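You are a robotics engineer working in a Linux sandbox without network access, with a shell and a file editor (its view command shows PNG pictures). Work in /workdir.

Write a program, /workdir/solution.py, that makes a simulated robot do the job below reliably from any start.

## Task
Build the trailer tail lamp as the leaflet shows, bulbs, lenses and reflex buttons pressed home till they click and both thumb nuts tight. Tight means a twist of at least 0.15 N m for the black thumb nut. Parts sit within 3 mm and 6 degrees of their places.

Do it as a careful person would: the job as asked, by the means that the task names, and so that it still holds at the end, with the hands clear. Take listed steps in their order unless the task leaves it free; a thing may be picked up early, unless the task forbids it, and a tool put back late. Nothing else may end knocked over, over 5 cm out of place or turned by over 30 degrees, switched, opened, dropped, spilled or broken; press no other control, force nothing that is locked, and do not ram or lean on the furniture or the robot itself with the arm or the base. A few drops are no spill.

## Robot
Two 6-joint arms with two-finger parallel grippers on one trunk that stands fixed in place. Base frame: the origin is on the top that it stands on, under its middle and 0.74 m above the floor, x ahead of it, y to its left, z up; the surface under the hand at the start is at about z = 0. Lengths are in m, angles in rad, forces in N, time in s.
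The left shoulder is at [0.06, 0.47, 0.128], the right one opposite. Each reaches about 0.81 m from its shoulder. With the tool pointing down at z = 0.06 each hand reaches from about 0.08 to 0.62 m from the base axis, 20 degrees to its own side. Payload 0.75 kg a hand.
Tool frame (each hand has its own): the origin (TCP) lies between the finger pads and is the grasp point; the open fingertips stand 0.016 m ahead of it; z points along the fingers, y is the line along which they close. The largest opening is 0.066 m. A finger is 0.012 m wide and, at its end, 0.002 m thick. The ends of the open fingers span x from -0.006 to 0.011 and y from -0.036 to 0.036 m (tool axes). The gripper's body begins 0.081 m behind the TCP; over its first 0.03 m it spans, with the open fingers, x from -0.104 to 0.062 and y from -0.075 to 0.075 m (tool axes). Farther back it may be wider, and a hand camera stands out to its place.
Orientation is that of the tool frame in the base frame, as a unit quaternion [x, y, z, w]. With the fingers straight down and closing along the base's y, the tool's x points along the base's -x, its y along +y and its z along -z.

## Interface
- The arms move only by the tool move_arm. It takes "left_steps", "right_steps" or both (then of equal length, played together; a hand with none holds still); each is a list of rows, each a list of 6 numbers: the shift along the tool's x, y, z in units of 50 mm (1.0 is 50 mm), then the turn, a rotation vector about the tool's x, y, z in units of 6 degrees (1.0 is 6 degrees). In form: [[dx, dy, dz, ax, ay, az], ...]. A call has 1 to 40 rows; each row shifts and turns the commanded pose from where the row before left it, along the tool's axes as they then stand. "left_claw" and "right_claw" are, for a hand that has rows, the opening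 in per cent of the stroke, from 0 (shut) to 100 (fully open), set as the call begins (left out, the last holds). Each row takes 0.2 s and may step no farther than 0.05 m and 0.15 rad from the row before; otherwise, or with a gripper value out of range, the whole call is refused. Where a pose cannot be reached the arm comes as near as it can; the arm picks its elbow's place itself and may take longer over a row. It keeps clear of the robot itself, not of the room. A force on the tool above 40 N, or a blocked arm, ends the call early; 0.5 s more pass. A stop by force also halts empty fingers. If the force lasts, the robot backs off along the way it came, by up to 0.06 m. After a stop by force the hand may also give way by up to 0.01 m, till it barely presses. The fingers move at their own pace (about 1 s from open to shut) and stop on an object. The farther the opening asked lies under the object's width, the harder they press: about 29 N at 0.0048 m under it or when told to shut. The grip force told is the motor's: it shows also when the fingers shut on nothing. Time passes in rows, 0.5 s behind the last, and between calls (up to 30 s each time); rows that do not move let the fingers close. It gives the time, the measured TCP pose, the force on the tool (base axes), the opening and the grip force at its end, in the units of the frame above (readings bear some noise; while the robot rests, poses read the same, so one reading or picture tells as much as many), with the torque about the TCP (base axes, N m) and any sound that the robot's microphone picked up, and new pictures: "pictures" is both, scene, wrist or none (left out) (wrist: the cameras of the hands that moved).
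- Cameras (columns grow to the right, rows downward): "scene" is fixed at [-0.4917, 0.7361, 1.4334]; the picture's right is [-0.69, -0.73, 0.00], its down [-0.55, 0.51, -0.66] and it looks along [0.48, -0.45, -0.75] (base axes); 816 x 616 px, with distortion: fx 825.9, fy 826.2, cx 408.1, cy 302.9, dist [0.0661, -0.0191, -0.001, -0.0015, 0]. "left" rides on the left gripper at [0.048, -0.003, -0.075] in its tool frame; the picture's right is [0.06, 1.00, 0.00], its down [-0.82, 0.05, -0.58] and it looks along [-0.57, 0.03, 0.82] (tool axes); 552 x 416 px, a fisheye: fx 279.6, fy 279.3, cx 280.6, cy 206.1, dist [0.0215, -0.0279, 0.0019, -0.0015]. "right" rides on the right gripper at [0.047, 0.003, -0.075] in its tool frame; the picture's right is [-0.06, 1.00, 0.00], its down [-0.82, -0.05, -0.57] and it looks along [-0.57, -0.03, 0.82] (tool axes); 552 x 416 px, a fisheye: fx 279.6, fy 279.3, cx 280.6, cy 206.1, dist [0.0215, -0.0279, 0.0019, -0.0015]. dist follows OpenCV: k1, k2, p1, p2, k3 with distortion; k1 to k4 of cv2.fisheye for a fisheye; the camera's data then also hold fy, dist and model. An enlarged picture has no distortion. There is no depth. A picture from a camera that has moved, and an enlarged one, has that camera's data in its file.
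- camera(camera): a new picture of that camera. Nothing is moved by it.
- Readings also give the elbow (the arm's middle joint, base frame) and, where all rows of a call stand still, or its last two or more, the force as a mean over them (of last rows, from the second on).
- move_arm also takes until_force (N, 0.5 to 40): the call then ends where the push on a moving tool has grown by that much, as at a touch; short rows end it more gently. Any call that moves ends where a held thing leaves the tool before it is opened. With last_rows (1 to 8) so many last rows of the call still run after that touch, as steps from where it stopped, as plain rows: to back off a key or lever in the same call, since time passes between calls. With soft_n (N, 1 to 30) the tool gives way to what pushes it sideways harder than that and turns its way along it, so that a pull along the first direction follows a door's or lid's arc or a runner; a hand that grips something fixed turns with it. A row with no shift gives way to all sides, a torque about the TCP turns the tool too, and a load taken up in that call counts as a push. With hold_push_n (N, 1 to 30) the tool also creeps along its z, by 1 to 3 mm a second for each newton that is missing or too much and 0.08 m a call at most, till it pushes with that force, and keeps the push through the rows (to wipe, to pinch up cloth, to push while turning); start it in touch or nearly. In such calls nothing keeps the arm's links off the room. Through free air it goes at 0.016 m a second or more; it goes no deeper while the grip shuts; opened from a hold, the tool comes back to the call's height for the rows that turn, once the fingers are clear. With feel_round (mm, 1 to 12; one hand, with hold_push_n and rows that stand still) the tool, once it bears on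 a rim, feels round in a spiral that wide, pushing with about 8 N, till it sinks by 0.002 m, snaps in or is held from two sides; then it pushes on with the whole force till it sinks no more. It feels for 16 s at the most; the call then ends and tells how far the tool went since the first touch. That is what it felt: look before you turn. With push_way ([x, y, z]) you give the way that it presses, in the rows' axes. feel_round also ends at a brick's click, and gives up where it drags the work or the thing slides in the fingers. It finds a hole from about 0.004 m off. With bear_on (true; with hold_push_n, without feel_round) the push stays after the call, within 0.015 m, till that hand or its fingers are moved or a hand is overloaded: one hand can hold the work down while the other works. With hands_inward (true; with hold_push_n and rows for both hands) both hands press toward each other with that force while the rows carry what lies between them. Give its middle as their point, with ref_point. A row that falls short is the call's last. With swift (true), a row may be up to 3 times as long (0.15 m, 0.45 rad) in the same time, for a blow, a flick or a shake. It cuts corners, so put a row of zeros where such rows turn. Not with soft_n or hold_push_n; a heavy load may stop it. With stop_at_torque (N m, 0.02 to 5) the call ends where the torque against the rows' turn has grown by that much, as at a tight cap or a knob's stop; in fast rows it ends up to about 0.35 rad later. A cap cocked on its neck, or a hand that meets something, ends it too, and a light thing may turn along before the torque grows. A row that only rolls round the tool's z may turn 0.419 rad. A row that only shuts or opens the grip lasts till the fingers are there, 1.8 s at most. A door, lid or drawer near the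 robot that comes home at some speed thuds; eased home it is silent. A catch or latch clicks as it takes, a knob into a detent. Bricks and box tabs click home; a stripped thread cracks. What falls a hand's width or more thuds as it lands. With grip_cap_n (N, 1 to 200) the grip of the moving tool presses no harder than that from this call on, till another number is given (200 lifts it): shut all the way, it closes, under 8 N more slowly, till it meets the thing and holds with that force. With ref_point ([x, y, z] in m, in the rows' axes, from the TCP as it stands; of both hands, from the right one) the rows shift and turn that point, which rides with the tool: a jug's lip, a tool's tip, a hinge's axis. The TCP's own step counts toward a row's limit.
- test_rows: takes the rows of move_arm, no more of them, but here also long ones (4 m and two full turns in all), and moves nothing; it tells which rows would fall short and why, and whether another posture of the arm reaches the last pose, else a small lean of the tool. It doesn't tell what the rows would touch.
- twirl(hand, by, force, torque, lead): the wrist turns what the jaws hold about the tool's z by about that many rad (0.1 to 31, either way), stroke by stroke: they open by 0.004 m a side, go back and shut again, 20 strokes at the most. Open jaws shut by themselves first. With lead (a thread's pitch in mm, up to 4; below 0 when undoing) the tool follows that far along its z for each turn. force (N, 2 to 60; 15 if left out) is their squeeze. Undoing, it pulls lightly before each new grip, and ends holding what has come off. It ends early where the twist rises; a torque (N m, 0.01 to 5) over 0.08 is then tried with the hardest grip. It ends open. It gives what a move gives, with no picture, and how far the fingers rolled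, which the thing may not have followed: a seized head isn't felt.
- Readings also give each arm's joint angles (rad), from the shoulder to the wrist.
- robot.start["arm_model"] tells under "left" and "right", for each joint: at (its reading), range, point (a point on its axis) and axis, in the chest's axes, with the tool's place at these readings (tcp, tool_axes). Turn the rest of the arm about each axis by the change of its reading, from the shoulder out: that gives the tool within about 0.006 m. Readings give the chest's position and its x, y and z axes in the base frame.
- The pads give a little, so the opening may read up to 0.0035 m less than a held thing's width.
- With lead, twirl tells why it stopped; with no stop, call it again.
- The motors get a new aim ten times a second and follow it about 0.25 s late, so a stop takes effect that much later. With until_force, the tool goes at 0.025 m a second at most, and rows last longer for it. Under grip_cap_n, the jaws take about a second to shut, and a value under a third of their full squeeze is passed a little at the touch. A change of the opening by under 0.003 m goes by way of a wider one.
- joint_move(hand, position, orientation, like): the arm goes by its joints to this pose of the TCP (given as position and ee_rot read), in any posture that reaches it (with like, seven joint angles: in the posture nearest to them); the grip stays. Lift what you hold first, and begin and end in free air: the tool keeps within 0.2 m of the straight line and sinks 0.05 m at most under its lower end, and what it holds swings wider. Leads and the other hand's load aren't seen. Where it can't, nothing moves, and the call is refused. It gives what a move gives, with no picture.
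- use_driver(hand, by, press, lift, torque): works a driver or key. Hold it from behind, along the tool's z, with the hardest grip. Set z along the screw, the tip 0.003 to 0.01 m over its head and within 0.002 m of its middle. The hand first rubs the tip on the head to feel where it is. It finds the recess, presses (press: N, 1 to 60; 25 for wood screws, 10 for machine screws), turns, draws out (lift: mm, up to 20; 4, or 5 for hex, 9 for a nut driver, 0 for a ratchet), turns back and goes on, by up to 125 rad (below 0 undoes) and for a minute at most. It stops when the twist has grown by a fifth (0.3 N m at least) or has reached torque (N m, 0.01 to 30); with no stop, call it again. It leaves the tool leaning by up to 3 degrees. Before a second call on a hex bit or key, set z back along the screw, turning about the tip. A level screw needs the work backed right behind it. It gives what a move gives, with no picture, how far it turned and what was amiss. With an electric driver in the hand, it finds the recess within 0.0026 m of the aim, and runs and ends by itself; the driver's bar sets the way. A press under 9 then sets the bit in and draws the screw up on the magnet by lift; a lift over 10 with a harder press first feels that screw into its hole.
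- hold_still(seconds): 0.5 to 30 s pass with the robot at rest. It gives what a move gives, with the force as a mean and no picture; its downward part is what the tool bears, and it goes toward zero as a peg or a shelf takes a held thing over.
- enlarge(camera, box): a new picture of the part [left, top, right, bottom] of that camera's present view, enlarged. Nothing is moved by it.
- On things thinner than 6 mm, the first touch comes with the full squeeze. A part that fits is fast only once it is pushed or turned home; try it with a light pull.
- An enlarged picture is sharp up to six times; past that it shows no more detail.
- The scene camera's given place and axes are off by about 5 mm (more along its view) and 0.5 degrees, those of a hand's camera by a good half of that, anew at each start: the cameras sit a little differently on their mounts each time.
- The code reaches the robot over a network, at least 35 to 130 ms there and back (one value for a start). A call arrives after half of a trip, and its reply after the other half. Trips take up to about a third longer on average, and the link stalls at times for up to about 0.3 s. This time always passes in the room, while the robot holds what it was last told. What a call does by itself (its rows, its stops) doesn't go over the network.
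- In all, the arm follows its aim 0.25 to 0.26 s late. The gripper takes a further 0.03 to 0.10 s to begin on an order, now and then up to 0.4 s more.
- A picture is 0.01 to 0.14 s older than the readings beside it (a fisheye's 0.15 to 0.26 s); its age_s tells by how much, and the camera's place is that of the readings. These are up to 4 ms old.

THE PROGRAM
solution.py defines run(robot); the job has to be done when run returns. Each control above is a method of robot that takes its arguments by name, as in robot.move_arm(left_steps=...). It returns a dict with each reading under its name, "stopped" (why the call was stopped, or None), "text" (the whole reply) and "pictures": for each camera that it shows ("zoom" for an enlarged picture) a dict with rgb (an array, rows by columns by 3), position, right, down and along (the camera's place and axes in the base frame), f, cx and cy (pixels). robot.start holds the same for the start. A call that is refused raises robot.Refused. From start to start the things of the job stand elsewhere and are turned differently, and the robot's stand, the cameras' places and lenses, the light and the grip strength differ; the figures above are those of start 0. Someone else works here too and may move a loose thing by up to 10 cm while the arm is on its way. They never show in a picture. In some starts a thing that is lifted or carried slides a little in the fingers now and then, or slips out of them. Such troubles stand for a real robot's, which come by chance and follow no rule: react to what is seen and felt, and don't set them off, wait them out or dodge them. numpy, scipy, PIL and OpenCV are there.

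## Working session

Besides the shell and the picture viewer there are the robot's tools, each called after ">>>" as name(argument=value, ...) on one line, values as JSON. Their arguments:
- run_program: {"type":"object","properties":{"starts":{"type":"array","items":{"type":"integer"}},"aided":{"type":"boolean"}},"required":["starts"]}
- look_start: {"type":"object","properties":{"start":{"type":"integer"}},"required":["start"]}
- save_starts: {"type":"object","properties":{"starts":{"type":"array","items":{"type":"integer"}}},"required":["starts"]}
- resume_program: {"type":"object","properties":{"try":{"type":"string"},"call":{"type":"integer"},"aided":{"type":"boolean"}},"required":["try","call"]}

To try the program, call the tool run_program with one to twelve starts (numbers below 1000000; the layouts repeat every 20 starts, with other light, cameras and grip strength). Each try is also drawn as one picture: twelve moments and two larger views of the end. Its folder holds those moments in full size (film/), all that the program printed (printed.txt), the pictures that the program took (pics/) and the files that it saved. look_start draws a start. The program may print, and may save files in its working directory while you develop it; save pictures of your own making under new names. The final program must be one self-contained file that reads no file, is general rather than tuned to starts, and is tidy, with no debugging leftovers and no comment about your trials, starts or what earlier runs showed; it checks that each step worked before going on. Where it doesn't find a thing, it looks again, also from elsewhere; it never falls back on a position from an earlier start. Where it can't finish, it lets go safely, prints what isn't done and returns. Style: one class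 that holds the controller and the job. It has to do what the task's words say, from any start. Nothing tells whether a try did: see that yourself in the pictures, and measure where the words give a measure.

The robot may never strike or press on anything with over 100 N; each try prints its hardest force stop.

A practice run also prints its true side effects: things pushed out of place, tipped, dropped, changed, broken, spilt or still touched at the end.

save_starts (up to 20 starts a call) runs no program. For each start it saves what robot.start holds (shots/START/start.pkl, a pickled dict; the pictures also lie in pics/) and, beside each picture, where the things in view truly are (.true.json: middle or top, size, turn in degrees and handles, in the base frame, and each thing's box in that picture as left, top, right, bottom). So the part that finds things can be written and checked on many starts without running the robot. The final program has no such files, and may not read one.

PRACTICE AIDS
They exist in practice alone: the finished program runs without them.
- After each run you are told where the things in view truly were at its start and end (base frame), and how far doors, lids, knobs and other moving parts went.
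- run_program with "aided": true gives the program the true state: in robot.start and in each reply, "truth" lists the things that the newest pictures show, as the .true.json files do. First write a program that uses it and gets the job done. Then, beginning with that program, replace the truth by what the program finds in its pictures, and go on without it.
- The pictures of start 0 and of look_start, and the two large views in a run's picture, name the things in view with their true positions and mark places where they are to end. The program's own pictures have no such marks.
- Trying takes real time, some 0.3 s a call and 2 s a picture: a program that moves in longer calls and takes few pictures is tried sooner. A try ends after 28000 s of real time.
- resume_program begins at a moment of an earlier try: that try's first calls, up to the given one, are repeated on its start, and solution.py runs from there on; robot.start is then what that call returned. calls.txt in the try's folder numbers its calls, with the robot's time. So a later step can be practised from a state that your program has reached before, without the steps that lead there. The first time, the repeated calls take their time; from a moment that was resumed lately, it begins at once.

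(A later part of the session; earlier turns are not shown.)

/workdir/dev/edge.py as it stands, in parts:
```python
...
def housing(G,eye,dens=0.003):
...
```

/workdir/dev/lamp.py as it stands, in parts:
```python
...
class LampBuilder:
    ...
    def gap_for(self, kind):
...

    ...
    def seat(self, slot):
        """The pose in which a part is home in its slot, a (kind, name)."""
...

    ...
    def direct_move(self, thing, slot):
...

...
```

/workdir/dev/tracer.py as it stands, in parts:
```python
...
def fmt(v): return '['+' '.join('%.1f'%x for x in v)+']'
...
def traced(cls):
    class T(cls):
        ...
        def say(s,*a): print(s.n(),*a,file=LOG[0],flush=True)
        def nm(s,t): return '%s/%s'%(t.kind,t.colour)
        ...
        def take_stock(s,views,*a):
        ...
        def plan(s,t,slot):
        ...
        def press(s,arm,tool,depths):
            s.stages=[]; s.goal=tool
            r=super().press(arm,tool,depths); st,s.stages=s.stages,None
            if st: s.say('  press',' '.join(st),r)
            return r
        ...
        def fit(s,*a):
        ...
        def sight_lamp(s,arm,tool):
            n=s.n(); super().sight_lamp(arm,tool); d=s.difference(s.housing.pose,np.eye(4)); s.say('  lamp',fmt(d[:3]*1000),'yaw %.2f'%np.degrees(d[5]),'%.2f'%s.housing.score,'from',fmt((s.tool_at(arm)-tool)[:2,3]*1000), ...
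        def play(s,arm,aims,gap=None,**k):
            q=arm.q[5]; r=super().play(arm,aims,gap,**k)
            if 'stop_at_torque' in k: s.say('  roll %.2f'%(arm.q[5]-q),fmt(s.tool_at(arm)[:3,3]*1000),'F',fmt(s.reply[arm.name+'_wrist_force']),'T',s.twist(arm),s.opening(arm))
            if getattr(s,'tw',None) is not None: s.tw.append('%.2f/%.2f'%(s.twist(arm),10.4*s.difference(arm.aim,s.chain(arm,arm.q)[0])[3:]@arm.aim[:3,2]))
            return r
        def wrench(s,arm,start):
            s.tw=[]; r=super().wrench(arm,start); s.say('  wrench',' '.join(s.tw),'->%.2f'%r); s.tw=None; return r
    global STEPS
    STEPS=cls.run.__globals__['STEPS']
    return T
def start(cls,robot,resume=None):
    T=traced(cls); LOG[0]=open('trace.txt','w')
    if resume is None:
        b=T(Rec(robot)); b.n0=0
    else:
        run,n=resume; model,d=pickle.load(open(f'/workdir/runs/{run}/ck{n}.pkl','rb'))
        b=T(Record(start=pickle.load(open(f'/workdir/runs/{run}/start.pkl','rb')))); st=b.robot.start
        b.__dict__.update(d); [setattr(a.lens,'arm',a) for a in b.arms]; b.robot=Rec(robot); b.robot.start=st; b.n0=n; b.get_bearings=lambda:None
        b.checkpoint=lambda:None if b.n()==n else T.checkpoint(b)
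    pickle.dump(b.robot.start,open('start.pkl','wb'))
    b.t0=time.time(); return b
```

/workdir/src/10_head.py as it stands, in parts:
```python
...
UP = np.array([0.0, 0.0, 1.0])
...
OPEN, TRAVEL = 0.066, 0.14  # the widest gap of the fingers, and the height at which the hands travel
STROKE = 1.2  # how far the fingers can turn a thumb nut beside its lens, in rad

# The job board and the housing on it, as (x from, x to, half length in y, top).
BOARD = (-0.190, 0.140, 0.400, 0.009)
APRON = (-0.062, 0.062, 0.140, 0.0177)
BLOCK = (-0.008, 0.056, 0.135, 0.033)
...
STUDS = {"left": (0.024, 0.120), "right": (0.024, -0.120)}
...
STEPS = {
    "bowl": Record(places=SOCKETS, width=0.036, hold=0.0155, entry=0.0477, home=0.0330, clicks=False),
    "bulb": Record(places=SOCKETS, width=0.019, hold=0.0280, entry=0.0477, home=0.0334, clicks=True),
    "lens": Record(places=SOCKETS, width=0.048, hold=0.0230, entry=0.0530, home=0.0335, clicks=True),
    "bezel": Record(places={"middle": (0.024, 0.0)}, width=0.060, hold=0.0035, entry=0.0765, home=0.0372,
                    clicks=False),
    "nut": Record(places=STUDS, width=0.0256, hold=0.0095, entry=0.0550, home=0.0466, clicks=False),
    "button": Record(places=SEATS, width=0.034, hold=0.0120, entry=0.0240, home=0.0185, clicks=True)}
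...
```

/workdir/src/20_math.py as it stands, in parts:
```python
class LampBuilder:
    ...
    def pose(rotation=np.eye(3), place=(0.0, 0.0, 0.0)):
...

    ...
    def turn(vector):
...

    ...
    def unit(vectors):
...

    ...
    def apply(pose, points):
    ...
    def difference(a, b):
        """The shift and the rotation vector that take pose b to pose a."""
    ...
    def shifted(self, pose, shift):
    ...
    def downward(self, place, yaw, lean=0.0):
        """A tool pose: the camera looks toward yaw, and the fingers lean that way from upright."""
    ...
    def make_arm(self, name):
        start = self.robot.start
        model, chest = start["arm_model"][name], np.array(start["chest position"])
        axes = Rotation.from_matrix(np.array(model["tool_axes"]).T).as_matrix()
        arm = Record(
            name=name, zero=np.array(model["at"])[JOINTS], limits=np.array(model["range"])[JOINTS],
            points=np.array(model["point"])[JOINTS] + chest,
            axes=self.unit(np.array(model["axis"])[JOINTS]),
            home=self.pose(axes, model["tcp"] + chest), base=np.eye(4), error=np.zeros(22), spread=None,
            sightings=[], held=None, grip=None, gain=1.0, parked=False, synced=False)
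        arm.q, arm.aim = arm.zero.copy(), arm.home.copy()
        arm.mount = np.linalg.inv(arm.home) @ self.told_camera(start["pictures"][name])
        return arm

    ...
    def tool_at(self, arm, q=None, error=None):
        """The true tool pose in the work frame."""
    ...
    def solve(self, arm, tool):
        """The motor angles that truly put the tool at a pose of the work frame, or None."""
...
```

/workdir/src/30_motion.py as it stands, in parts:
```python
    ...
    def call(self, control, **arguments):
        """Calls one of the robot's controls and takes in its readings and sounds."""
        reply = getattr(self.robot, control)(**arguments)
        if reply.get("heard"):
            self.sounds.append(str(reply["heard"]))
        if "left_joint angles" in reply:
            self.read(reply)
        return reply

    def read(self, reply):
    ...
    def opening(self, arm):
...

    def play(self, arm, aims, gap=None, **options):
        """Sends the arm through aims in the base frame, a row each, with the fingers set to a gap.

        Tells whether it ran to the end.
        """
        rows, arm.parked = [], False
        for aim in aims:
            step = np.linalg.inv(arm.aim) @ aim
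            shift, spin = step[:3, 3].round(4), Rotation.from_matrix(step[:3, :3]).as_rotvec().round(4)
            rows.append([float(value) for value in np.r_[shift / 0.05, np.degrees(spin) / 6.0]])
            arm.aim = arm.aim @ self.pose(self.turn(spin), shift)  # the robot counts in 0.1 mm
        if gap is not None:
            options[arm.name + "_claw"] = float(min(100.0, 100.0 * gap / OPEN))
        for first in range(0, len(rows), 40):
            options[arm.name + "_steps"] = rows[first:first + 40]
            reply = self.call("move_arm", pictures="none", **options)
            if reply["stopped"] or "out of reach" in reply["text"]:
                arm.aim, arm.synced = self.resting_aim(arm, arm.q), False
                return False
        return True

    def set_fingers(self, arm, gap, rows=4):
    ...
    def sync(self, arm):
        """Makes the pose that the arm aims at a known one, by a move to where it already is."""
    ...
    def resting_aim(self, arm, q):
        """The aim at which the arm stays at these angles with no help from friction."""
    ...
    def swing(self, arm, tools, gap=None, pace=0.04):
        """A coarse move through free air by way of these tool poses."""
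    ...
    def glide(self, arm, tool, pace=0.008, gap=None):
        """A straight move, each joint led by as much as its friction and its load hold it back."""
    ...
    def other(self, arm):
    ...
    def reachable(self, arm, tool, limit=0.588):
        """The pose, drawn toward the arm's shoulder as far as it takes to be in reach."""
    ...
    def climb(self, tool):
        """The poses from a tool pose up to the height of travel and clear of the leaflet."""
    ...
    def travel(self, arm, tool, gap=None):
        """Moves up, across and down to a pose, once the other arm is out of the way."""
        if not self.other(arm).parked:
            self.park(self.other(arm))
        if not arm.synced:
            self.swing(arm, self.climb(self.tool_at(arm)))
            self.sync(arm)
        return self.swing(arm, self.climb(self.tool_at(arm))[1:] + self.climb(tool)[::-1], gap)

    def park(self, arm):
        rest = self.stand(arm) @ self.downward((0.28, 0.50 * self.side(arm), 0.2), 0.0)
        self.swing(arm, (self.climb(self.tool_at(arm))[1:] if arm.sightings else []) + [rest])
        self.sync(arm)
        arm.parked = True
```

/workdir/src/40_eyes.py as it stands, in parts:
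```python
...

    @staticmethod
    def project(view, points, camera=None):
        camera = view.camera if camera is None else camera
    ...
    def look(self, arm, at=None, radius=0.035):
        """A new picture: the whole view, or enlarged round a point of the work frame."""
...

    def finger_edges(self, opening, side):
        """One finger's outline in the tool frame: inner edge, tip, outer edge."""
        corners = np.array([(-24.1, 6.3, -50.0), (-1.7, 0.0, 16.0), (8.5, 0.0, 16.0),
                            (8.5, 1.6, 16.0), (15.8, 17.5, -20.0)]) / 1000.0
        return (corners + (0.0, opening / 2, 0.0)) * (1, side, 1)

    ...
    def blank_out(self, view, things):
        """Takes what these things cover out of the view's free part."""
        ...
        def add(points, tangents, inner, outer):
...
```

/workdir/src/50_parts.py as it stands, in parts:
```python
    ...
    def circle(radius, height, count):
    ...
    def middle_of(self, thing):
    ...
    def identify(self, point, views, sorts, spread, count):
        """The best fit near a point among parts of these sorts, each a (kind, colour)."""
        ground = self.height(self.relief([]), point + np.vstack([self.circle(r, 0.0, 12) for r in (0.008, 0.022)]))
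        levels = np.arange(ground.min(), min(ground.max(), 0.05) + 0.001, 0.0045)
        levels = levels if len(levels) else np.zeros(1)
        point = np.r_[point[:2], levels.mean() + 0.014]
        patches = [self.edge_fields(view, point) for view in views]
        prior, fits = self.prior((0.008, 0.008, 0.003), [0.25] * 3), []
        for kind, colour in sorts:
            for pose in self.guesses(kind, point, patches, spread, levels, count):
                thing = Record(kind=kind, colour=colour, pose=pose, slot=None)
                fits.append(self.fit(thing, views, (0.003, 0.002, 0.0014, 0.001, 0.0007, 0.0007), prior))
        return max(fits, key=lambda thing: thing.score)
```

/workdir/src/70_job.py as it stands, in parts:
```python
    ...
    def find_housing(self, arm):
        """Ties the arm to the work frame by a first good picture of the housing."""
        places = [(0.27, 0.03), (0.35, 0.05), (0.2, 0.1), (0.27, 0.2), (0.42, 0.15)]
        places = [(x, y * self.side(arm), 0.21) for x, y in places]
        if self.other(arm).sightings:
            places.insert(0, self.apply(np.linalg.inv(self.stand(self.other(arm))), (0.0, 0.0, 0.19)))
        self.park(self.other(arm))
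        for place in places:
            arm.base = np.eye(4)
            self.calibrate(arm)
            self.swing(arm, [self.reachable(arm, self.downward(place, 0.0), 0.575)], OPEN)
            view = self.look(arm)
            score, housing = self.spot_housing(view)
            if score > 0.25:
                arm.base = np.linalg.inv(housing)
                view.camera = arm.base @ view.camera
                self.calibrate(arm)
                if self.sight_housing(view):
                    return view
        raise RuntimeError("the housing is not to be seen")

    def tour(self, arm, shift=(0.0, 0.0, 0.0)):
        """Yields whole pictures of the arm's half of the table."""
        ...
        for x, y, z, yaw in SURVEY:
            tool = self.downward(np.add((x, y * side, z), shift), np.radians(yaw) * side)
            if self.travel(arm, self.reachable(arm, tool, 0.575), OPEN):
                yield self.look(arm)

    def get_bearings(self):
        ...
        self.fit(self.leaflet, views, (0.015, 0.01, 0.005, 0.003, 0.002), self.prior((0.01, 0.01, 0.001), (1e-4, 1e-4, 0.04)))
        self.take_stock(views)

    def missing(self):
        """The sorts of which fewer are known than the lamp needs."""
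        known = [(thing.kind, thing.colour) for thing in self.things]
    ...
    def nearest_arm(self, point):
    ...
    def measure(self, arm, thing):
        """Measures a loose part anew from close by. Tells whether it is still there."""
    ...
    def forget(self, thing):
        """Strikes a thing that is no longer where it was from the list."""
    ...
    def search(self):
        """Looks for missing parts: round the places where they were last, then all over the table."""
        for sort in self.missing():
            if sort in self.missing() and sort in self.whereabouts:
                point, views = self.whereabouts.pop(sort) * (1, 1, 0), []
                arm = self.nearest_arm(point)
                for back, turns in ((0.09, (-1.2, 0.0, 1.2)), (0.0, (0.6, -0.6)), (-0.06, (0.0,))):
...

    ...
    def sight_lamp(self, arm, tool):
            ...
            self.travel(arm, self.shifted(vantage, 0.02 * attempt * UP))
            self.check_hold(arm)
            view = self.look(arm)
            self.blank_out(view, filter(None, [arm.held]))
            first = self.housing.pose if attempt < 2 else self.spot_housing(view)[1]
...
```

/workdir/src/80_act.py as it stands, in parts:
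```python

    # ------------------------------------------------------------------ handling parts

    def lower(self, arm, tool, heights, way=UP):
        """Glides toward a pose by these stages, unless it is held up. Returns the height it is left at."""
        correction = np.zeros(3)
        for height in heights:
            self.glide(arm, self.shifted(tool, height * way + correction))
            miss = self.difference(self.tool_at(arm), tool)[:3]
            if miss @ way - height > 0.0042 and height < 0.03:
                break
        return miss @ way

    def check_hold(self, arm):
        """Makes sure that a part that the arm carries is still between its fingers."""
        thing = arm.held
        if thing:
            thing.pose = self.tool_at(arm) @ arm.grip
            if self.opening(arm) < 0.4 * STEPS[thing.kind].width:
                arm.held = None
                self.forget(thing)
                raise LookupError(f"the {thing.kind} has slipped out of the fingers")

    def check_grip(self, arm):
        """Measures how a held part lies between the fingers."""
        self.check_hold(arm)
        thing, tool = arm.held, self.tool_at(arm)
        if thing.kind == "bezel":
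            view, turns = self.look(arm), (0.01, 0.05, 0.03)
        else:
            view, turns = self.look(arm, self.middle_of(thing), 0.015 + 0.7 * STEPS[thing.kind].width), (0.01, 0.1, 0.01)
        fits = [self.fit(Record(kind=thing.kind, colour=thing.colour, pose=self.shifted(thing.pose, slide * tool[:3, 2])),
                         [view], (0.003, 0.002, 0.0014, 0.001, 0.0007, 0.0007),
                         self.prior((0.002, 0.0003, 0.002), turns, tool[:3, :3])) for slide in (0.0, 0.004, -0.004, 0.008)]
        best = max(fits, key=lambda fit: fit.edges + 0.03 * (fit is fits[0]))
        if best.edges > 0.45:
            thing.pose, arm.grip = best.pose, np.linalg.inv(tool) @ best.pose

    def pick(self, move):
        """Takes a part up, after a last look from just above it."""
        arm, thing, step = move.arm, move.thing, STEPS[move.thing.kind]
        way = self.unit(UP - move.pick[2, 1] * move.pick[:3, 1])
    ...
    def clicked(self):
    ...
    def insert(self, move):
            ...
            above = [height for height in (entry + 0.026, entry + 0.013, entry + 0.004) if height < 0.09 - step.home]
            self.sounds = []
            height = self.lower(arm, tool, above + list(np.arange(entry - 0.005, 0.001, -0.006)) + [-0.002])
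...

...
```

>>> resume_program(try="027_start0", call=547, aided=true)

```text
start 0: the program ran to its end; ended at 1141 s after 223 calls; force stops 0; side effects: none; picture: runs/029_start0/film.png
truly, at the start (base frame, m): silver reflector bowl middle [0.381, 0.308, 0.019], turned -125.0 degrees; silver reflector bowl middle [0.521, -0.067, 0.019], turned 47.0 degrees; silver reflector bowl middle [0.553, 0.242, 0.015], turned 81.0 degrees; lamp bezel middle [0.275, -0.085, 0.023], turned -90.0 degrees; orange bulb middle [0.522, 0.122, 0.028], turned 124.0 degrees; amber lens middle [0.649, -0.346, 0.022], turned 99.0 degrees; red bulb middle [0.24, 0.153, 0.028], turned 104.0 degrees; red lens middle [0.371, -0.415, 0.031], turned 117.0 degrees; white bulb middle [0.274, 0.196, 0.028], turned -52.0 degrees; frosted white lens middle [0.386, -0.318, 0.031], turned 91.0 degrees; black thumb nut middle [0.537, -0.137, 0.017], turned -7.0 degrees; red reflex button middle [0.265, 0.083, 0.019], turned -86.0 degrees; black thumb nut middle [0.533, -0.308, 0.017], turned 116.0 degrees; red reflex button middle [0.304, 0.274, 0.019], turned -81.0 degrees; tail lamp housing middle [0.4, -0.085, 0.032], turned -90.0 degrees; tail lamp job board middle [0.375, -0.085, 0.011], turned -90.0 degrees
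truly, at the end (base frame, m): lamp bezel middle [0.424, -0.085, 0.039], turned -91.0 degrees; amber lens middle [0.424, -0.013, 0.055], turned 134.0 degrees; red lens middle [0.423, -0.085, 0.055], turned 154.0 degrees; frosted white lens middle [0.423, -0.157, 0.055], turned 106.0 degrees; black thumb nut middle [0.537, -0.137, 0.017], turned -7.0 degrees; red reflex button middle [0.265, 0.083, 0.019], turned -86.0 degrees; black thumb nut middle [0.422, -0.206, 0.049], turned 103.0 degrees; red reflex button middle [0.304, 0.274, 0.019], turned -81.0 degrees; tail lamp housing middle [0.4, -0.085, 0.032], turned -91.0 degrees; tail lamp job board middle [0.375, -0.084, 0.011], turned -90.0 degrees; tail lamp leaflet middle [0.665, -0.085, 0.133], turned -90.0 degrees; green grease pot middle [0.365, 0.855, 0.028], turned -90.0 degrees; spares board middle [0.26, 0.895, 0.005], turned -90.0 degrees
z63 T [0.13 0.2  0.21 0.17 0.17 0.2  0.2  0.19 0.15] 0.180 lag 0.170 F [-0.31 -0.6  -0.36] z 63.9 0.024 18.5 ([(112.0, 0.041)], [([0.4, -0.085], -90.0)]) []
x2 T [0.12 0.17 0.15 0.22 0.13 0.2  0.13 0.17 0.15] 0.167 lag 0.176 F [-0.07 -0.68 -0.42] z 63.8 0.024 16.6 ([(111.0, 0.041)], [([0.399, -0.085], -90.0)]) []
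x3.4 T [0.12 0.14 0.12 0.18 0.13 0.2  0.1  0.22 0.2 ] 0.172 lag 0.173 F [-2.74 -2.3  -0.61] z 64.8 0.024 16.7 ([(110.0, 0.041)], [([0.399, -0.085], -90.0)]) []
x5 T [0.1  0.13 0.1  0.22 0.16 0.15 0.17 0.19 0.2 ] 0.182 lag 0.178 F [-3.39 -2.44 -0.94] z 64.3 0.024 16.9 ([(108.0, 0.041)], [([0.399, -0.085], -91.0)]) []
x3.4 z67 T [0.16 0.15 0.18 0.21 0.15 0.15 0.18 0.15 0.21] 0.175 lag 0.181 F [-1.06 -1.13  0.02] z 67.7 0.024 18.7 ([(107.0, 0.041)], [([0.399, -0.085], -90.0)]) []
x3.4 z60 T [0.11 0.15 0.09 0.21 0.14 0.14 0.19 0.22 0.2 ] 0.183 lag 0.184 F [-1.54 -1.4  -0.52] z 61.2 0.024 18.6 ([(106.0, 0.041)], [([0.399, -0.085], -90.0)]) []
x3.4 z70 T [0.13 0.14 0.2  0.15 0.1  0.12 0.16 0.08 0.14] 0.125 lag 0.125 F [-2.11 -2.28 -0.24] z 71.3 0.024 17.3 ([(106.0, 0.041)], [([0.399, -0.085], -90.0)]) []
x3.4 fast T [0.23] 0.230 lag 0.199 F [-3.2 -3.  -0.3] z 64.1 0.0242 16.9 ([(106.0, 0.041)], [([0.4, -0.085], -90.0)]) []
lean+ T [0.11 0.2  0.2  0.17 0.22 0.22 0.18 0.21 0.18] 0.197 lag 0.211 F [-7.76 -7.44 -3.87] z 65.6 0.024 17.0 ([(105.0, 0.041)], [([0.399, -0.085], -90.0)]) ['snap']
lean- T [0.18 0.12 0.08 0.16 0.18 0.24 0.17 0.17 0.16] 0.180 lag 0.134 F [2.69 1.82 2.92] z 61.6 0.024 17.9 ([(105.0, 0.041)], [([0.4, -0.085], -90.0)]) []
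tilt T [0.19 0.13 0.11 0.09 0.18 0.16 0.15 0.18 0.2 ] 0.160 lag 0.137 F [-4.07 -4.   -2.3 ] z 67.9 0.0244 17.7 ([(104.0, 0.041)], [([0.399, -0.085], -91.0)]) []
top7 T [0.06 0.05 0.05 0.04 0.09 0.1  0.12 0.06 0.13] 0.090 lag 0.105 F [-5.84 -5.17 13.33] z 73.9 0.0166 1.3 ([(104.0, 0.041)], [([0.399, -0.085], -91.0)]) []
top13 T [0.1  0.13 0.11 0.12 0.16 0.13 0.15 0.12 0.13] 0.135 lag 0.134 F [-7.67 -7.03 20.18] z 73.9 0.0168 2.0 ([(104.0, 0.041)], [([0.399, -0.085], -91.0)]) []
z63 T [0.16 0.12 0.14 0.15 0.13 0.18 0.17 0.16 0.17] 0.160 lag 0.186 F [-0.64 -1.09 -0.08] z 64.0 0.024 18.6 ([(103.0, 0.041)], [([0.399, -0.085], -91.0)]) []
```

```bash
cd /workdir && python3 - <<'E'
p='src/80_act.py'; s=open(p).read()
s='''
    # ------------------------------------------------------------------ handling parts

    def lower(self, arm, tool, heights, way=UP):
        """Glides toward a pose by these stages, unless it is held up. Returns the height it is left at."""
        for height in heights:
            self.glide(arm, self.shifted(tool, height * way))
            left = self.difference(self.tool_at(arm), tool)[:3] @ way
            if left - height > 0.0042 and height < 0.03:
                break
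        return left

    def check_hold(self, arm):
        """Makes sure that a part that the arm carries is still between its fingers."""
        thing = arm.held
        if thing:
            thing.pose = self.tool_at(arm) @ arm.grip
            if self.opening(arm) < 0.4 * STEPS[thing.kind].width:
                arm.held = None
                self.forget(thing)
                raise RuntimeError(f"the {thing.kind} has slipped out of the fingers")

    def check_grip(self, arm):
        """Measures how a held part lies between the fingers."""
        self.check_hold(arm)
        thing, tool = arm.held, self.tool_at(arm)
        view = self.look_at(arm, thing, 0.015 + 0.7 * STEPS[thing.kind].width)
        turns = (0.01, 0.05, 0.03) if thing.kind == "bezel" else (0.01, 0.1, 0.01)
        prior = self.prior((0.002, 0.0003, 0.002), turns, tool[:3, :3])
        fits = [self.fit(self.twin(thing, slide * tool[:3, 2]), [view], WIDTHS, prior)
                for slide in (0.0, 0.004, -0.004, 0.008)]
        best = max(fits, key=lambda fit: fit.edges + 0.03 * (fit is fits[0]))
        if best.edges > 0.55:
            thing.pose, arm.grip = best.pose, np.linalg.inv(tool) @ best.pose

    def check_seat(self, arm, thing):
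        """Tells whether a part that the hand has just left is seen to be home."""
        view = self.look_at(arm, thing, 0.04)
        self.blank_out(view, [other for other in self.things if other.kind == "lens" and other is not thing])
        prior = self.prior((0.001, 0.001, 0.003), [0.06] * 3)
        fits = [self.fit(self.twin(thing, rise * UP), [view], WIDTHS, prior) for rise in (0.0, 0.007, 0.014)]
        best = max(fits, key=lambda fit: fit.edges + 0.05 * (fit is fits[0]))
        return best.edges > 0.3 and abs(best.pose[2, 3] - thing.pose[2, 3]) < 0.005 and best.pose[2, 2] > 0.985

    def pick(self, move):
        """Takes a part up, after a last look from just above it."""
        arm, thing, step = move.arm, move.thing, STEPS[move.thing.kind]
        way = self.unit(UP - move.pick[2, 1] * move.pick[:3, 1])
        self.travel(arm, self.shifted(move.pick, 0.07 * way), self.gap_for(thing.kind))
        self.lower(arm, move.pick, (0.047, 0.037), way)
        grip = np.linalg.inv(move.pick) @ thing.pose
        self.fit(thing, [self.look_at(arm, thing, 0.04)], WIDTHS, self.prior((0.002, 0.002, 0.0007), [0.015] * 3))
        if thing.score < 0.45:
            self.forget(thing)
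            raise RuntimeError(f"the {thing.kind} is no longer where it was")
        tool = thing.pose @ np.linalg.inv(grip)
        height = self.lower(arm, tool, (0.022, 0.009, 0.0), way)
        if height > 0.002:
            height = self.lower(arm, tool, (-0.0005,), way)
        if height < 0.004:
            self.set_fingers(arm, 0.0, 6)
        if abs(self.opening(arm) - step.width + 0.001) > 0.003 or height >= 0.004:
            self.let_go(arm, thing.kind, way)
            raise RuntimeError(f"the fingers have missed the {thing.kind}")
        grip = np.linalg.inv(self.tool_at(arm)) @ thing.pose
        squared = self.turn((np.arcsin(grip[1, 2]) * self.unit(np.cross((0, 1, 0), grip[:3, 2])))) @ grip[:3, :3]
        pads = self.apply(grip, step.hold * UP) * (1, 0, 1)
        arm.held, arm.grip = thing, self.pose(squared, pads - step.hold * squared[:, 2])
        arm.way_back = Record(arm=arm, put=tool, end=thing.pose)
        self.glide(arm, self.shifted(self.tool_at(arm), 0.045 * way), 0.012)
        self.check_hold(arm)

    def let_go(self, arm, kind, way=UP):
        """Takes the load off the hand, opens it and draws it up."""
        self.glide(arm, self.tool_at(arm))
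        self.set_fingers(arm, self.gap_for(kind), 3)
        arm.held = None
        self.glide(arm, self.shifted(self.tool_at(arm), 0.04 * way), 0.01)

    def aligned(self, arm, tool, end):
        """The tool pose nearest to this one that brings the held part to an end pose."""
        part = (tool @ arm.grip)[:3, :3]
        across = np.cross(part[:, 2], end[:3, 2])
        part = self.turn(np.arctan2(np.linalg.norm(across), part[:, 2] @ end[:3, 2]) * self.unit(across)) @ part
        if arm.held.kind == "bezel":
            part = end[:3, :3] @ self.turn(np.pi * (part[:, 0] @ end[:3, 0] < 0) * UP)
        return self.pose(part, end[:3, 3]) @ np.linalg.inv(arm.grip)

    def set_down(self, move):
        """Stands or lays the held part on the table."""
        arm, thing = move.arm, move.arm.held
        self.travel(arm, self.shifted(move.put, 0.07 * UP))
        self.check_grip(arm)
        tool = self.aligned(arm, move.put, move.end)
        self.lower(arm, tool, (0.04, 0.02, 0.007, -0.0015))
        self.check_hold(arm)
        self.let_go(arm, thing.kind)

    def press(self, arm, tool, depths):
        """Pushes down past a pose, deeper and deeper, till a click is heard."""
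        for depth in depths:
            if self.clicks > 0 or self.reply[arm.name + "_wrist_force"][2] > 30.0:
                break
            self.glide(arm, self.shifted(tool, -depth * UP), 0.003)

    def push_home(self, thing):
        """Presses a part that sits in its slot with the tips of the shut fingers. Tells whether it clicked."""
        arm, rotation = thing.move.arm, thing.move.put[:3, :3]
        self.sight_lamp(arm, thing.move.put)
        top = self.apply(thing.pose, 2 * self.shapes[thing.kind].middle)
        tips = [rotation @ (x, 0.0, 0.016) for x in (-0.0017, 0.0085)]
        tool = self.pose(rotation, top - np.mean(tips, axis=0) + abs(tips[0][2] - tips[1][2]) / 2 * UP)
        self.set_fingers(arm, 0.0, 5)
        self.clicks = 0
        self.lower(arm, tool, (0.035, 0.018, 0.008, 0.0))
        self.press(arm, tool, np.arange(0.003, 0.017, 0.0025))
        self.glide(arm, self.shifted(tool, 0.03 * UP))
        return self.clicks > 0

    def insert(self, move):
        """Brings the held part into its slot and home."""
        arm, thing, step = move.arm, move.thing, STEPS[move.thing.kind]
        entry = step.entry - step.home
        above = [height for height in (entry + 0.026, entry + 0.013, entry + 0.004) if height < 0.09 - step.home]
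        for aside in np.vstack([np.zeros((2, 3)), self.circle(0.0012, 0.0, 4)]):
            self.sight_lamp(arm, move.put)
            self.check_grip(arm)
            tool = self.shifted(self.aligned(arm, move.put, self.seat(move.slot)), aside)
            if tool[:3, 2] @ move.put[:3, 2] < 0.95 or self.solve(arm, tool) is None:
                raise RuntimeError(f"the {thing.kind} sits badly between the fingers")
            self.glide(arm, self.shifted(tool, (0.092 - step.home) * UP), 0.02)
            self.clicks *= not step.clicks
            height = self.lower(arm, tool, above + list(np.arange(entry - 0.005, 0.001, -0.006)) + [-0.002])
            self.check_hold(arm)
            if height < 0.0035 or self.clicks > 0:
                break
            self.glide(arm, self.shifted(tool, (entry + 0.025) * UP))
        else:
            raise RuntimeError(f"the {thing.kind} does not go in")
        if step.clicks:
            self.press(arm, tool, (0.004, 0.006, 0.008))
        self.let_go(arm, thing.kind)
        thing.slot, thing.pose, thing.move = move.slot, self.seat(move.slot), move
        thing.done = thing.snug = False
        seen = self.check_seat(arm, thing)
        if not (self.clicks > 0 or (seen and (not step.clicks or self.push_home(thing)))):
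            thing.slot = None
            raise RuntimeError(f"the {thing.kind} has not gone home")
        thing.done, self.clicks = thing.kind != "nut", min(self.clicks, 0)

    # ------------------------------------------------------------------ the thumb nuts

    def rolled(self, tool, angles):
        return [tool @ self.pose(self.turn(angle * UP)) for angle in angles]

    def reach_nut(self, nut):
        """Puts open fingers round a nut on its stud. Returns the arm and the pose at which a stroke begins."""
        arm = self.nearest_arm(nut.pose[:3, 3])

        def over_nut():
            yaw = np.arctan2(*self.housing.pose[1::-1, 0]) - np.sign(STUDS[nut.slot[1]][1]) * np.pi / 2
            return self.downward(self.apply(self.housing.pose, (*STUDS[nut.slot[1]], 0.064)), yaw + STROKE / 2)

        self.sight_lamp(arm, over_nut())
        tool = over_nut()
        self.glide(arm, self.shifted(tool, 0.055 * UP), 0.02, self.gap_for("nut"))
        if self.solve(arm, tool) is None or self.lower(arm, tool, (0.035, 0.02, 0.008, 0.0)) > 0.004:
            self.let_go(arm, "nut")
            raise RuntimeError("the fingers do not get round the nut")
        return arm, tool

    def stroke(self, arm, tool, rows=8, squeeze=200, push=False):
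        """Turns a nut on by a stroke, or till the fingers slip, and takes them back. Returns the twist."""
        if np.abs(self.difference(self.tool_at(arm), tool)[:3]).max() > 0.0022:
            self.glide(arm, tool)
        start = rest = self.resting_aim(arm, self.solve(arm, tool))
        if push:
            self.set_fingers(arm, 0.0, 3)
            self.glide(arm, self.shifted(tool, -0.0015 * UP))
            start = arm.aim
        angles = np.r_[np.zeros(2 if squeeze == 200 else 7), np.linspace(0.0, STROKE, rows + 1), STROKE]
        whole = self.play(arm, self.rolled(start, angles), 0.0, grip_cap_n=squeeze)
        twist = self.reply[arm.name + "_torque"][2]
        whole &= abs(self.opening(arm) - STEPS["nut"].width) < 0.004
        angles = np.r_[STROKE, np.linspace(STROKE, 0.0, 5)]
        if not (whole and self.play(arm, self.rolled(rest, angles), STEPS["nut"].width + 0.006, grip_cap_n=200)):
            self.play(arm, [arm.aim], grip_cap_n=200)
            self.let_go(arm, "nut")
            raise RuntimeError("the fingers have lost the nut")
        return twist

    def run_down(self, nut):
        """Runs a nut down to the bezel, the last way with so light a grip that it clamps nothing yet."""
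        arm, tool = self.reach_nut(nut)
        while nut.turned < FREE_TURN + 5.0:
            twist = self.stroke(arm, tool, squeeze=200 if nut.turned < FREE_TURN else 7, push=nut.turned < 2.0)
            nut.turned += STROKE
            if twist > 0.15:
                break
        nut.snug = True
        self.let_go(arm, "nut")

    def tighten(self, nut):
        """Turns a nut on with the hardest grip till the fingers slip on it, stroke after stroke."""
        arm, tool = self.reach_nut(nut)
        twists = [0.0] * 4
        while not nut.done and len(twists) < 16:
            twists.append(self.stroke(arm, tool, 30 if twists[-1] > 0.1 else 12))
            nut.done = min(twists[-2:]) > 0.23 or (min(twists[-4:]) > 0.11 and np.mean(twists[-4:]) > 0.16)
        self.let_go(arm, "nut")
        if not nut.done:
            nut.snug, nut.turned = False, 0.0
            raise RuntimeError("the nut does not get tight")

    def fasten(self, nuts):
        """Tightens the nuts in turn, and presses a lens home again if one was heard to come loose."""
        for nut in sorted(nuts, key=lambda nut: self.nearest_arm(nut.pose[:3, 3]).parked):
            self.tighten(nut)
        if self.clicks < 0:
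            any(self.push_home(thing) for thing in self.things if thing.kind == "lens")
            self.clicks = 0

    # ------------------------------------------------------------------ the job

    def open_slots(self):
        """The slots that are not done yet, in the leaflet's order."""
        done = [thing.slot for thing in self.things if thing.slot and thing.done]
        return [(kind, name) for kind, step in STEPS.items() for name in step.places if (kind, name) not in done]

    def next_move(self, slots):
        """The best move toward filling one of these slots."""
        pairs = [(thing, slot) for thing in self.things for slot in slots if thing.kind == slot[0] and not thing.slot
                 and (thing.colour == slot[1] or thing.kind not in ("bulb", "lens"))]
        pairs.sort(key=lambda pair: (min(self.direct_move(*pair).cost, 10.0),
                                     np.linalg.norm(pair[0].pose[:3, 3] - self.seat(pair[1])[:3, 3])))
        for thing, slot in pairs:
            if not self.measure(self.nearest_arm(thing.pose[:3, 3]), thing):
                self.forget(thing)
                raise RuntimeError(f"the {thing.kind} is no longer where it was")
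            move = self.plan(thing, slot)
            if move:
                return move
        raise RuntimeError(f"no {slots[0][0]} can be taken")

    def advance(self):
        """Does the next thing that the job needs."""
        kind = self.open_slots()[0][0]
        slots = [slot for slot in self.open_slots() if slot[0] == kind]
        begun = [thing for thing in self.things if thing.slot in slots]
        for thing in begun:
            if kind != "nut":
                thing.slot = None
            elif not thing.snug:
                return self.run_down(thing)
        slots = [slot for slot in slots if slot not in [thing.slot for thing in begun]]
        if not slots:
            return self.fasten(begun)
        if self.whereabouts or kind in dict(self.missing()):
            self.search()
        move = self.next_move(slots)
        self.pick(move)
        if move.slot:
            self.insert(move)
        else:
            self.set_down(move)

    def empty_hands(self):
        """Puts what a hand still holds back where it was taken."""
        for arm in self.arms:
            if arm.held:
                self.set_down(arm.way_back)

    def attempt(self, action):
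        """Tells whether an action went through; if not, prints what stopped it."""
        try:
            action()
        except (RuntimeError, self.robot.Refused) as trouble:
            print(f"Trouble: {trouble}.")
            return False
        return True

    def run(self):
        troubles = 0
        if self.attempt(self.get_bearings):
            for _ in range(80):
                if not self.open_slots() or troubles > 12:
                    break
                troubles += not (self.attempt(self.empty_hands) and self.attempt(self.advance))
        self.attempt(self.empty_hands)
        for arm in self.arms:
            if not arm.parked:
                self.attempt(lambda: self.park(arm))
        left = ", ".join(f"{name} {kind}" for kind, name in self.open_slots())
        print(f"Not done: {left}." if left else "The lamp is built.")
'''
s=s.replace("thing.done = thing.snug = False","thing.done, thing.snug, thing.turned = False, False, 0.0")
open(p,'w').write(s)

p='src/10_head.py'; s=open(p).read()
s=s.replace("in rad\n\n# The job","in rad\nFREE_TURN = 34.5  # how far a thumb nut turns from the stud's tip till it is nearly down, in rad\nWIDTHS = (0.003, 0.002, 0.0014, 0.001, 0.0007, 0.0007)  # how far to look for an edge, round by round\n\n# The job",1)
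s=s.replace("home=0.0466","home=0.0470")
open(p,'w').write(s)
p='src/20_math.py'; s=open(p).read()
s=s.replace("self.sounds = []","self.clicks = 0  # the clicks heard and not yet put down to a part, less the pops of parts coming loose")
s=s.replace("held=None, grip=None,","held=None, grip=None, way_back=None,")
open(p,'w').write(s)
p='src/30_motion.py'; s=open(p).read()
s=s.replace('''        if reply.get("heard"):
            self.sounds.append(str(reply["heard"]))
''','''        heard = str(reply.get("heard"))
        self.clicks += heard.count("snap") + heard.count("click") - heard.count("pop")
''')
s=s.replace('''        rows, arm.parked = [], False
        for aim in aims:
            step = np.linalg.inv(arm.aim) @ aim
''','''        rows, ends, arm.parked = [], [arm.aim], False
        for aim in aims:
            step = np.linalg.inv(ends[-1]) @ aim
''').replace("arm.aim = arm.aim @ self.pose(self.turn(spin), shift)  #","ends.append(ends[-1] @ self.pose(self.turn(spin), shift))  #")
s=s.replace('''            if reply["stopped"] or''','''            arm.aim = ends[min(first + 40, len(rows))]
            if reply["stopped"] or''')
a=s.index("        if not arm.synced:\n            self.swing"); b=s.index("    def park")
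s=s[:a]+'''        for _ in range(2):
            if not arm.synced:
                self.swing(arm, self.climb(self.tool_at(arm)))
                self.sync(arm)
            arrived = self.swing(arm, self.climb(self.tool_at(arm))[1:] + self.climb(tool)[::-1], gap)
            self.check_hold(arm)
            if arrived:
                return
        raise RuntimeError(f"the {arm.name} hand does not get where it should")

'''+s[b:]
open(p,'w').write(s)
p='src/40_eyes.py'; s=open(p).read()
s=s.replace('''    def finger_edges(''','''    def look_at(self, arm, thing, radius):
        return self.look(arm) if thing.kind == "bezel" else self.look(arm, self.middle_of(thing), radius)

    def finger_edges(''')
open(p,'w').write(s)
p='src/50_parts.py'; s=open(p).read()
s=s.replace('''    @staticmethod
    def tints(''','''    def twin(self, thing, shift):
        return Record(kind=thing.kind, colour=thing.colour, pose=self.shifted(thing.pose, shift))

    @staticmethod
    def tints(''').replace("(0.003, 0.002, 0.0014, 0.001, 0.0007, 0.0007)","WIDTHS")
open(p,'w').write(s)
p='src/70_job.py'; s=open(p).read()
s=s.replace('''            tool = self.downward(np.add((x, y * side, z), shift), np.radians(yaw) * side)
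            if self.travel(arm, self.reachable(arm, tool, 0.575), OPEN):
''','''            tool = self.reachable(arm, self.downward(np.add((x, y * side, z), shift), np.radians(yaw) * side), 0.575)
            if self.solve(arm, tool) is not None:
                self.travel(arm, tool, OPEN)
''')
s=s.replace("        self.take_stock(views)\n\n    def missing","        self.take_stock(views)\n        self.search()\n\n    def missing")
s=s.replace('''        for sort in self.missing():
            if sort in self.missing() and sort in self.whereabouts:
                point, views = self.whereabouts.pop(sort) * (1, 1, 0), []
''','''        while self.whereabouts:
            sort, point = self.whereabouts.popitem()
            if sort in self.missing():
                point, views = point * (1, 1, 0), []
''')
s=s.replace("            self.check_hold(arm)\n            view = self.look(arm)\n","            view = self.look(arm)\n")
open(p,'w').write(s)

p='dev/tracer.py'; s=open(p).read()
a=s.index("        def play(s"); b=s.index("    global STEPS")
s=s[:a]+'''        def stroke(s,arm,tool,*a,**k):
            n=s.n(); r=super().stroke(arm,tool,*a,**k)
            s.say('  stroke',a,k.get('squeeze',''),'T %.2f'%r,fmt((s.tool_at(arm)-tool)[:3,3]*1000),s.n()-n,s.tr('nut')); return r
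        def tr(s,name):
            L=s.reply.get('truth') or []; L=L['things'] if isinstance(L,dict) else L
            return ' '.join('%.0f/%.0f'%(t['yaw'],t['foot_top_z'][0]*1000) for t in L if name in t['name'] and t['centre'][2]>0.04)
        def check_seat(s,arm,t):
            r=super().check_seat(arm,t)
            s.say('  seat',s.nm(t),r,' | '.join('%.2f %s t%.0f'%(f.edges,fmt((f.pose-t.pose)[:3,3]*1000),np.degrees(np.arccos(min(1,f.pose[2,2])))) for f in s.fits[-3:])); return r
        def attempt(s,action):
            def f():
                try: action()
                except Exception as e: s.say('  TROUBLE',repr(e)); s.stages=None; raise
            return super().attempt(f)
'''+s[b:]
s=s.replace("if st: s.say('  press',' '.join(st),r)","if st: s.say('  press',' '.join(st),s.clicks)")
s=s.replace("b.__dict__.update(d);","b.__dict__.update(d); b.__dict__.setdefault('clicks',0);")
open(p,'w').write(s)
E
./mk.sh exp/w.py; grep -n "sounds\|LookupError" src/*.py
```

```text
src/30_motion.py:5:        """Calls one of the robot's controls and takes in its readings and sounds."""
```

>>> run_program(starts=[5,3], aided=true)

```text
start 5: the program ran to its end; ended at 765 s after 508 calls; force stops 0; side effects: none; picture: runs/030_start5/film.png
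truly, at the start (base frame, m): silver reflector bowl middle [0.346, 0.296, 0.019], turned -8.0 degrees; silver reflector bowl middle [0.151, 0.272, 0.019], turned -150.0 degrees; silver reflector bowl middle [0.43, 0.196, 0.019], turned -5.0 degrees; lamp bezel middle [0.175, 0.015, 0.023], turned -90.0 degrees; orange bulb middle [0.277, 0.253, 0.028], turned -72.0 degrees; amber lens middle [0.19, -0.215, 0.031], turned -177.0 degrees; red bulb middle [0.145, 0.212, 0.028], turned -95.0 degrees; red lens middle [0.264, -0.23, 0.031], turned 76.0 degrees; white bulb middle [0.365, 0.41, 0.028], turned -23.0 degrees; frosted white lens middle [0.234, -0.319, 0.031], turned -175.0 degrees; black thumb nut middle [0.098, -0.078, 0.009], turned 38.0 degrees; red reflex button middle [0.255, 0.371, 0.019], turned -26.0 degrees; black thumb nut middle [0.427, -0.102, 0.017], turned -179.0 degrees; red reflex button middle [0.423, 0.424, 0.01], turned -79.0 degrees; tail lamp housing middle [0.3, 0.015, 0.032], turned -90.0 degrees; tail lamp job board middle [0.275, 0.015, 0.011], turned -90.0 degrees
truly, at the end (base frame, m): lamp bezel middle [0.323, 0.015, 0.039], turned -90.0 degrees; amber lens middle [0.323, 0.087, 0.055], turned -110.0 degrees; red lens middle [0.324, 0.015, 0.055], turned 97.0 degrees; frosted white lens middle [0.324, -0.057, 0.055], turned -159.0 degrees; black thumb nut middle [0.098, -0.078, 0.009], turned 38.0 degrees; red reflex button middle [0.255, 0.371, 0.019], turned -26.0 degrees; black thumb nut middle [0.324, -0.106, 0.049], turned 173.0 degrees; red reflex button middle [0.423, 0.424, 0.01], turned -79.0 degrees
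Trouble: the nut is no longer where it was.
Trouble: the nut is no longer where it was.
Trouble: the nut is no longer where it was.
Trouble: the nut is no longer where it was.
Trouble: the nut is no longer where it was.
Trouble: the nut is no longer where it was.
Trouble: the nut is no longer where it was.
Trouble: the nut is no longer where it was.
Trouble: the nut is no longer where it was.
Trouble: the nut is no longer where it was.
Trouble: the nut is no longer where it was.
Trouble: the nut is no longer where it was.
Trouble: the nut is no longer where it was.
Not done: left nut, right nut, left button, right button.

start 3: the program ran to its end; ended at 1185 s after 744 calls; force stops 0; side effects: none; picture: runs/030_start3/film.png
truly, at the start (base frame, m): silver reflector bowl middle [0.181, 0.281, 0.019], turned 92.0 degrees; silver reflector bowl middle [0.38, 0.272, 0.019], turned -17.0 degrees; silver reflector bowl middle [0.271, 0.396, 0.019], turned -145.0 degrees; lamp bezel middle [0.225, 0.015, 0.023], turned -90.0 degrees; orange bulb middle [0.447, 0.192, 0.028], turned 1.0 degrees; amber lens middle [0.242, -0.186, 0.031], turned -128.0 degrees; red bulb middle [0.489, 0.426, 0.019], turned -77.0 degrees; red lens middle [0.367, -0.357, 0.031], turned 99.0 degrees; white bulb middle [0.396, 0.199, 0.028], turned 95.0 degrees; frosted white lens middle [0.441, -0.182, 0.031], turned -77.0 degrees; black thumb nut middle [0.477, -0.117, 0.017], turned -95.0 degrees; red reflex button middle [0.485, 0.33, 0.019], turned -22.0 degrees; black thumb nut middle [0.311, -0.162, 0.017], turned -95.0 degrees; red reflex button middle [0.15, 0.193, 0.01], turned 15.0 degrees; tail lamp housing middle [0.35, 0.015, 0.032], turned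 -90.0 degrees; tail lamp job board middle [0.325, 0.015, 0.011], turned -90.0 degrees
truly, at the end (base frame, m): lamp bezel middle [0.373, 0.014, 0.039], turned -90.0 degrees; amber lens middle [0.374, 0.086, 0.055], turned -99.0 degrees; red lens middle [0.374, 0.014, 0.055], turned 141.0 degrees; frosted white lens middle [0.374, -0.058, 0.055], turned -60.0 degrees; black thumb nut middle [0.374, 0.135, 0.049], turned -156.0 degrees; red reflex button middle [0.31, 0.13, 0.028], turned -42.0 degrees; black thumb nut middle [0.374, -0.107, 0.049], turned 150.0 degrees; red reflex button middle [0.31, -0.102, 0.028], turned 161.0 degrees
Trouble: the button does not go in.
The lamp is built.
```

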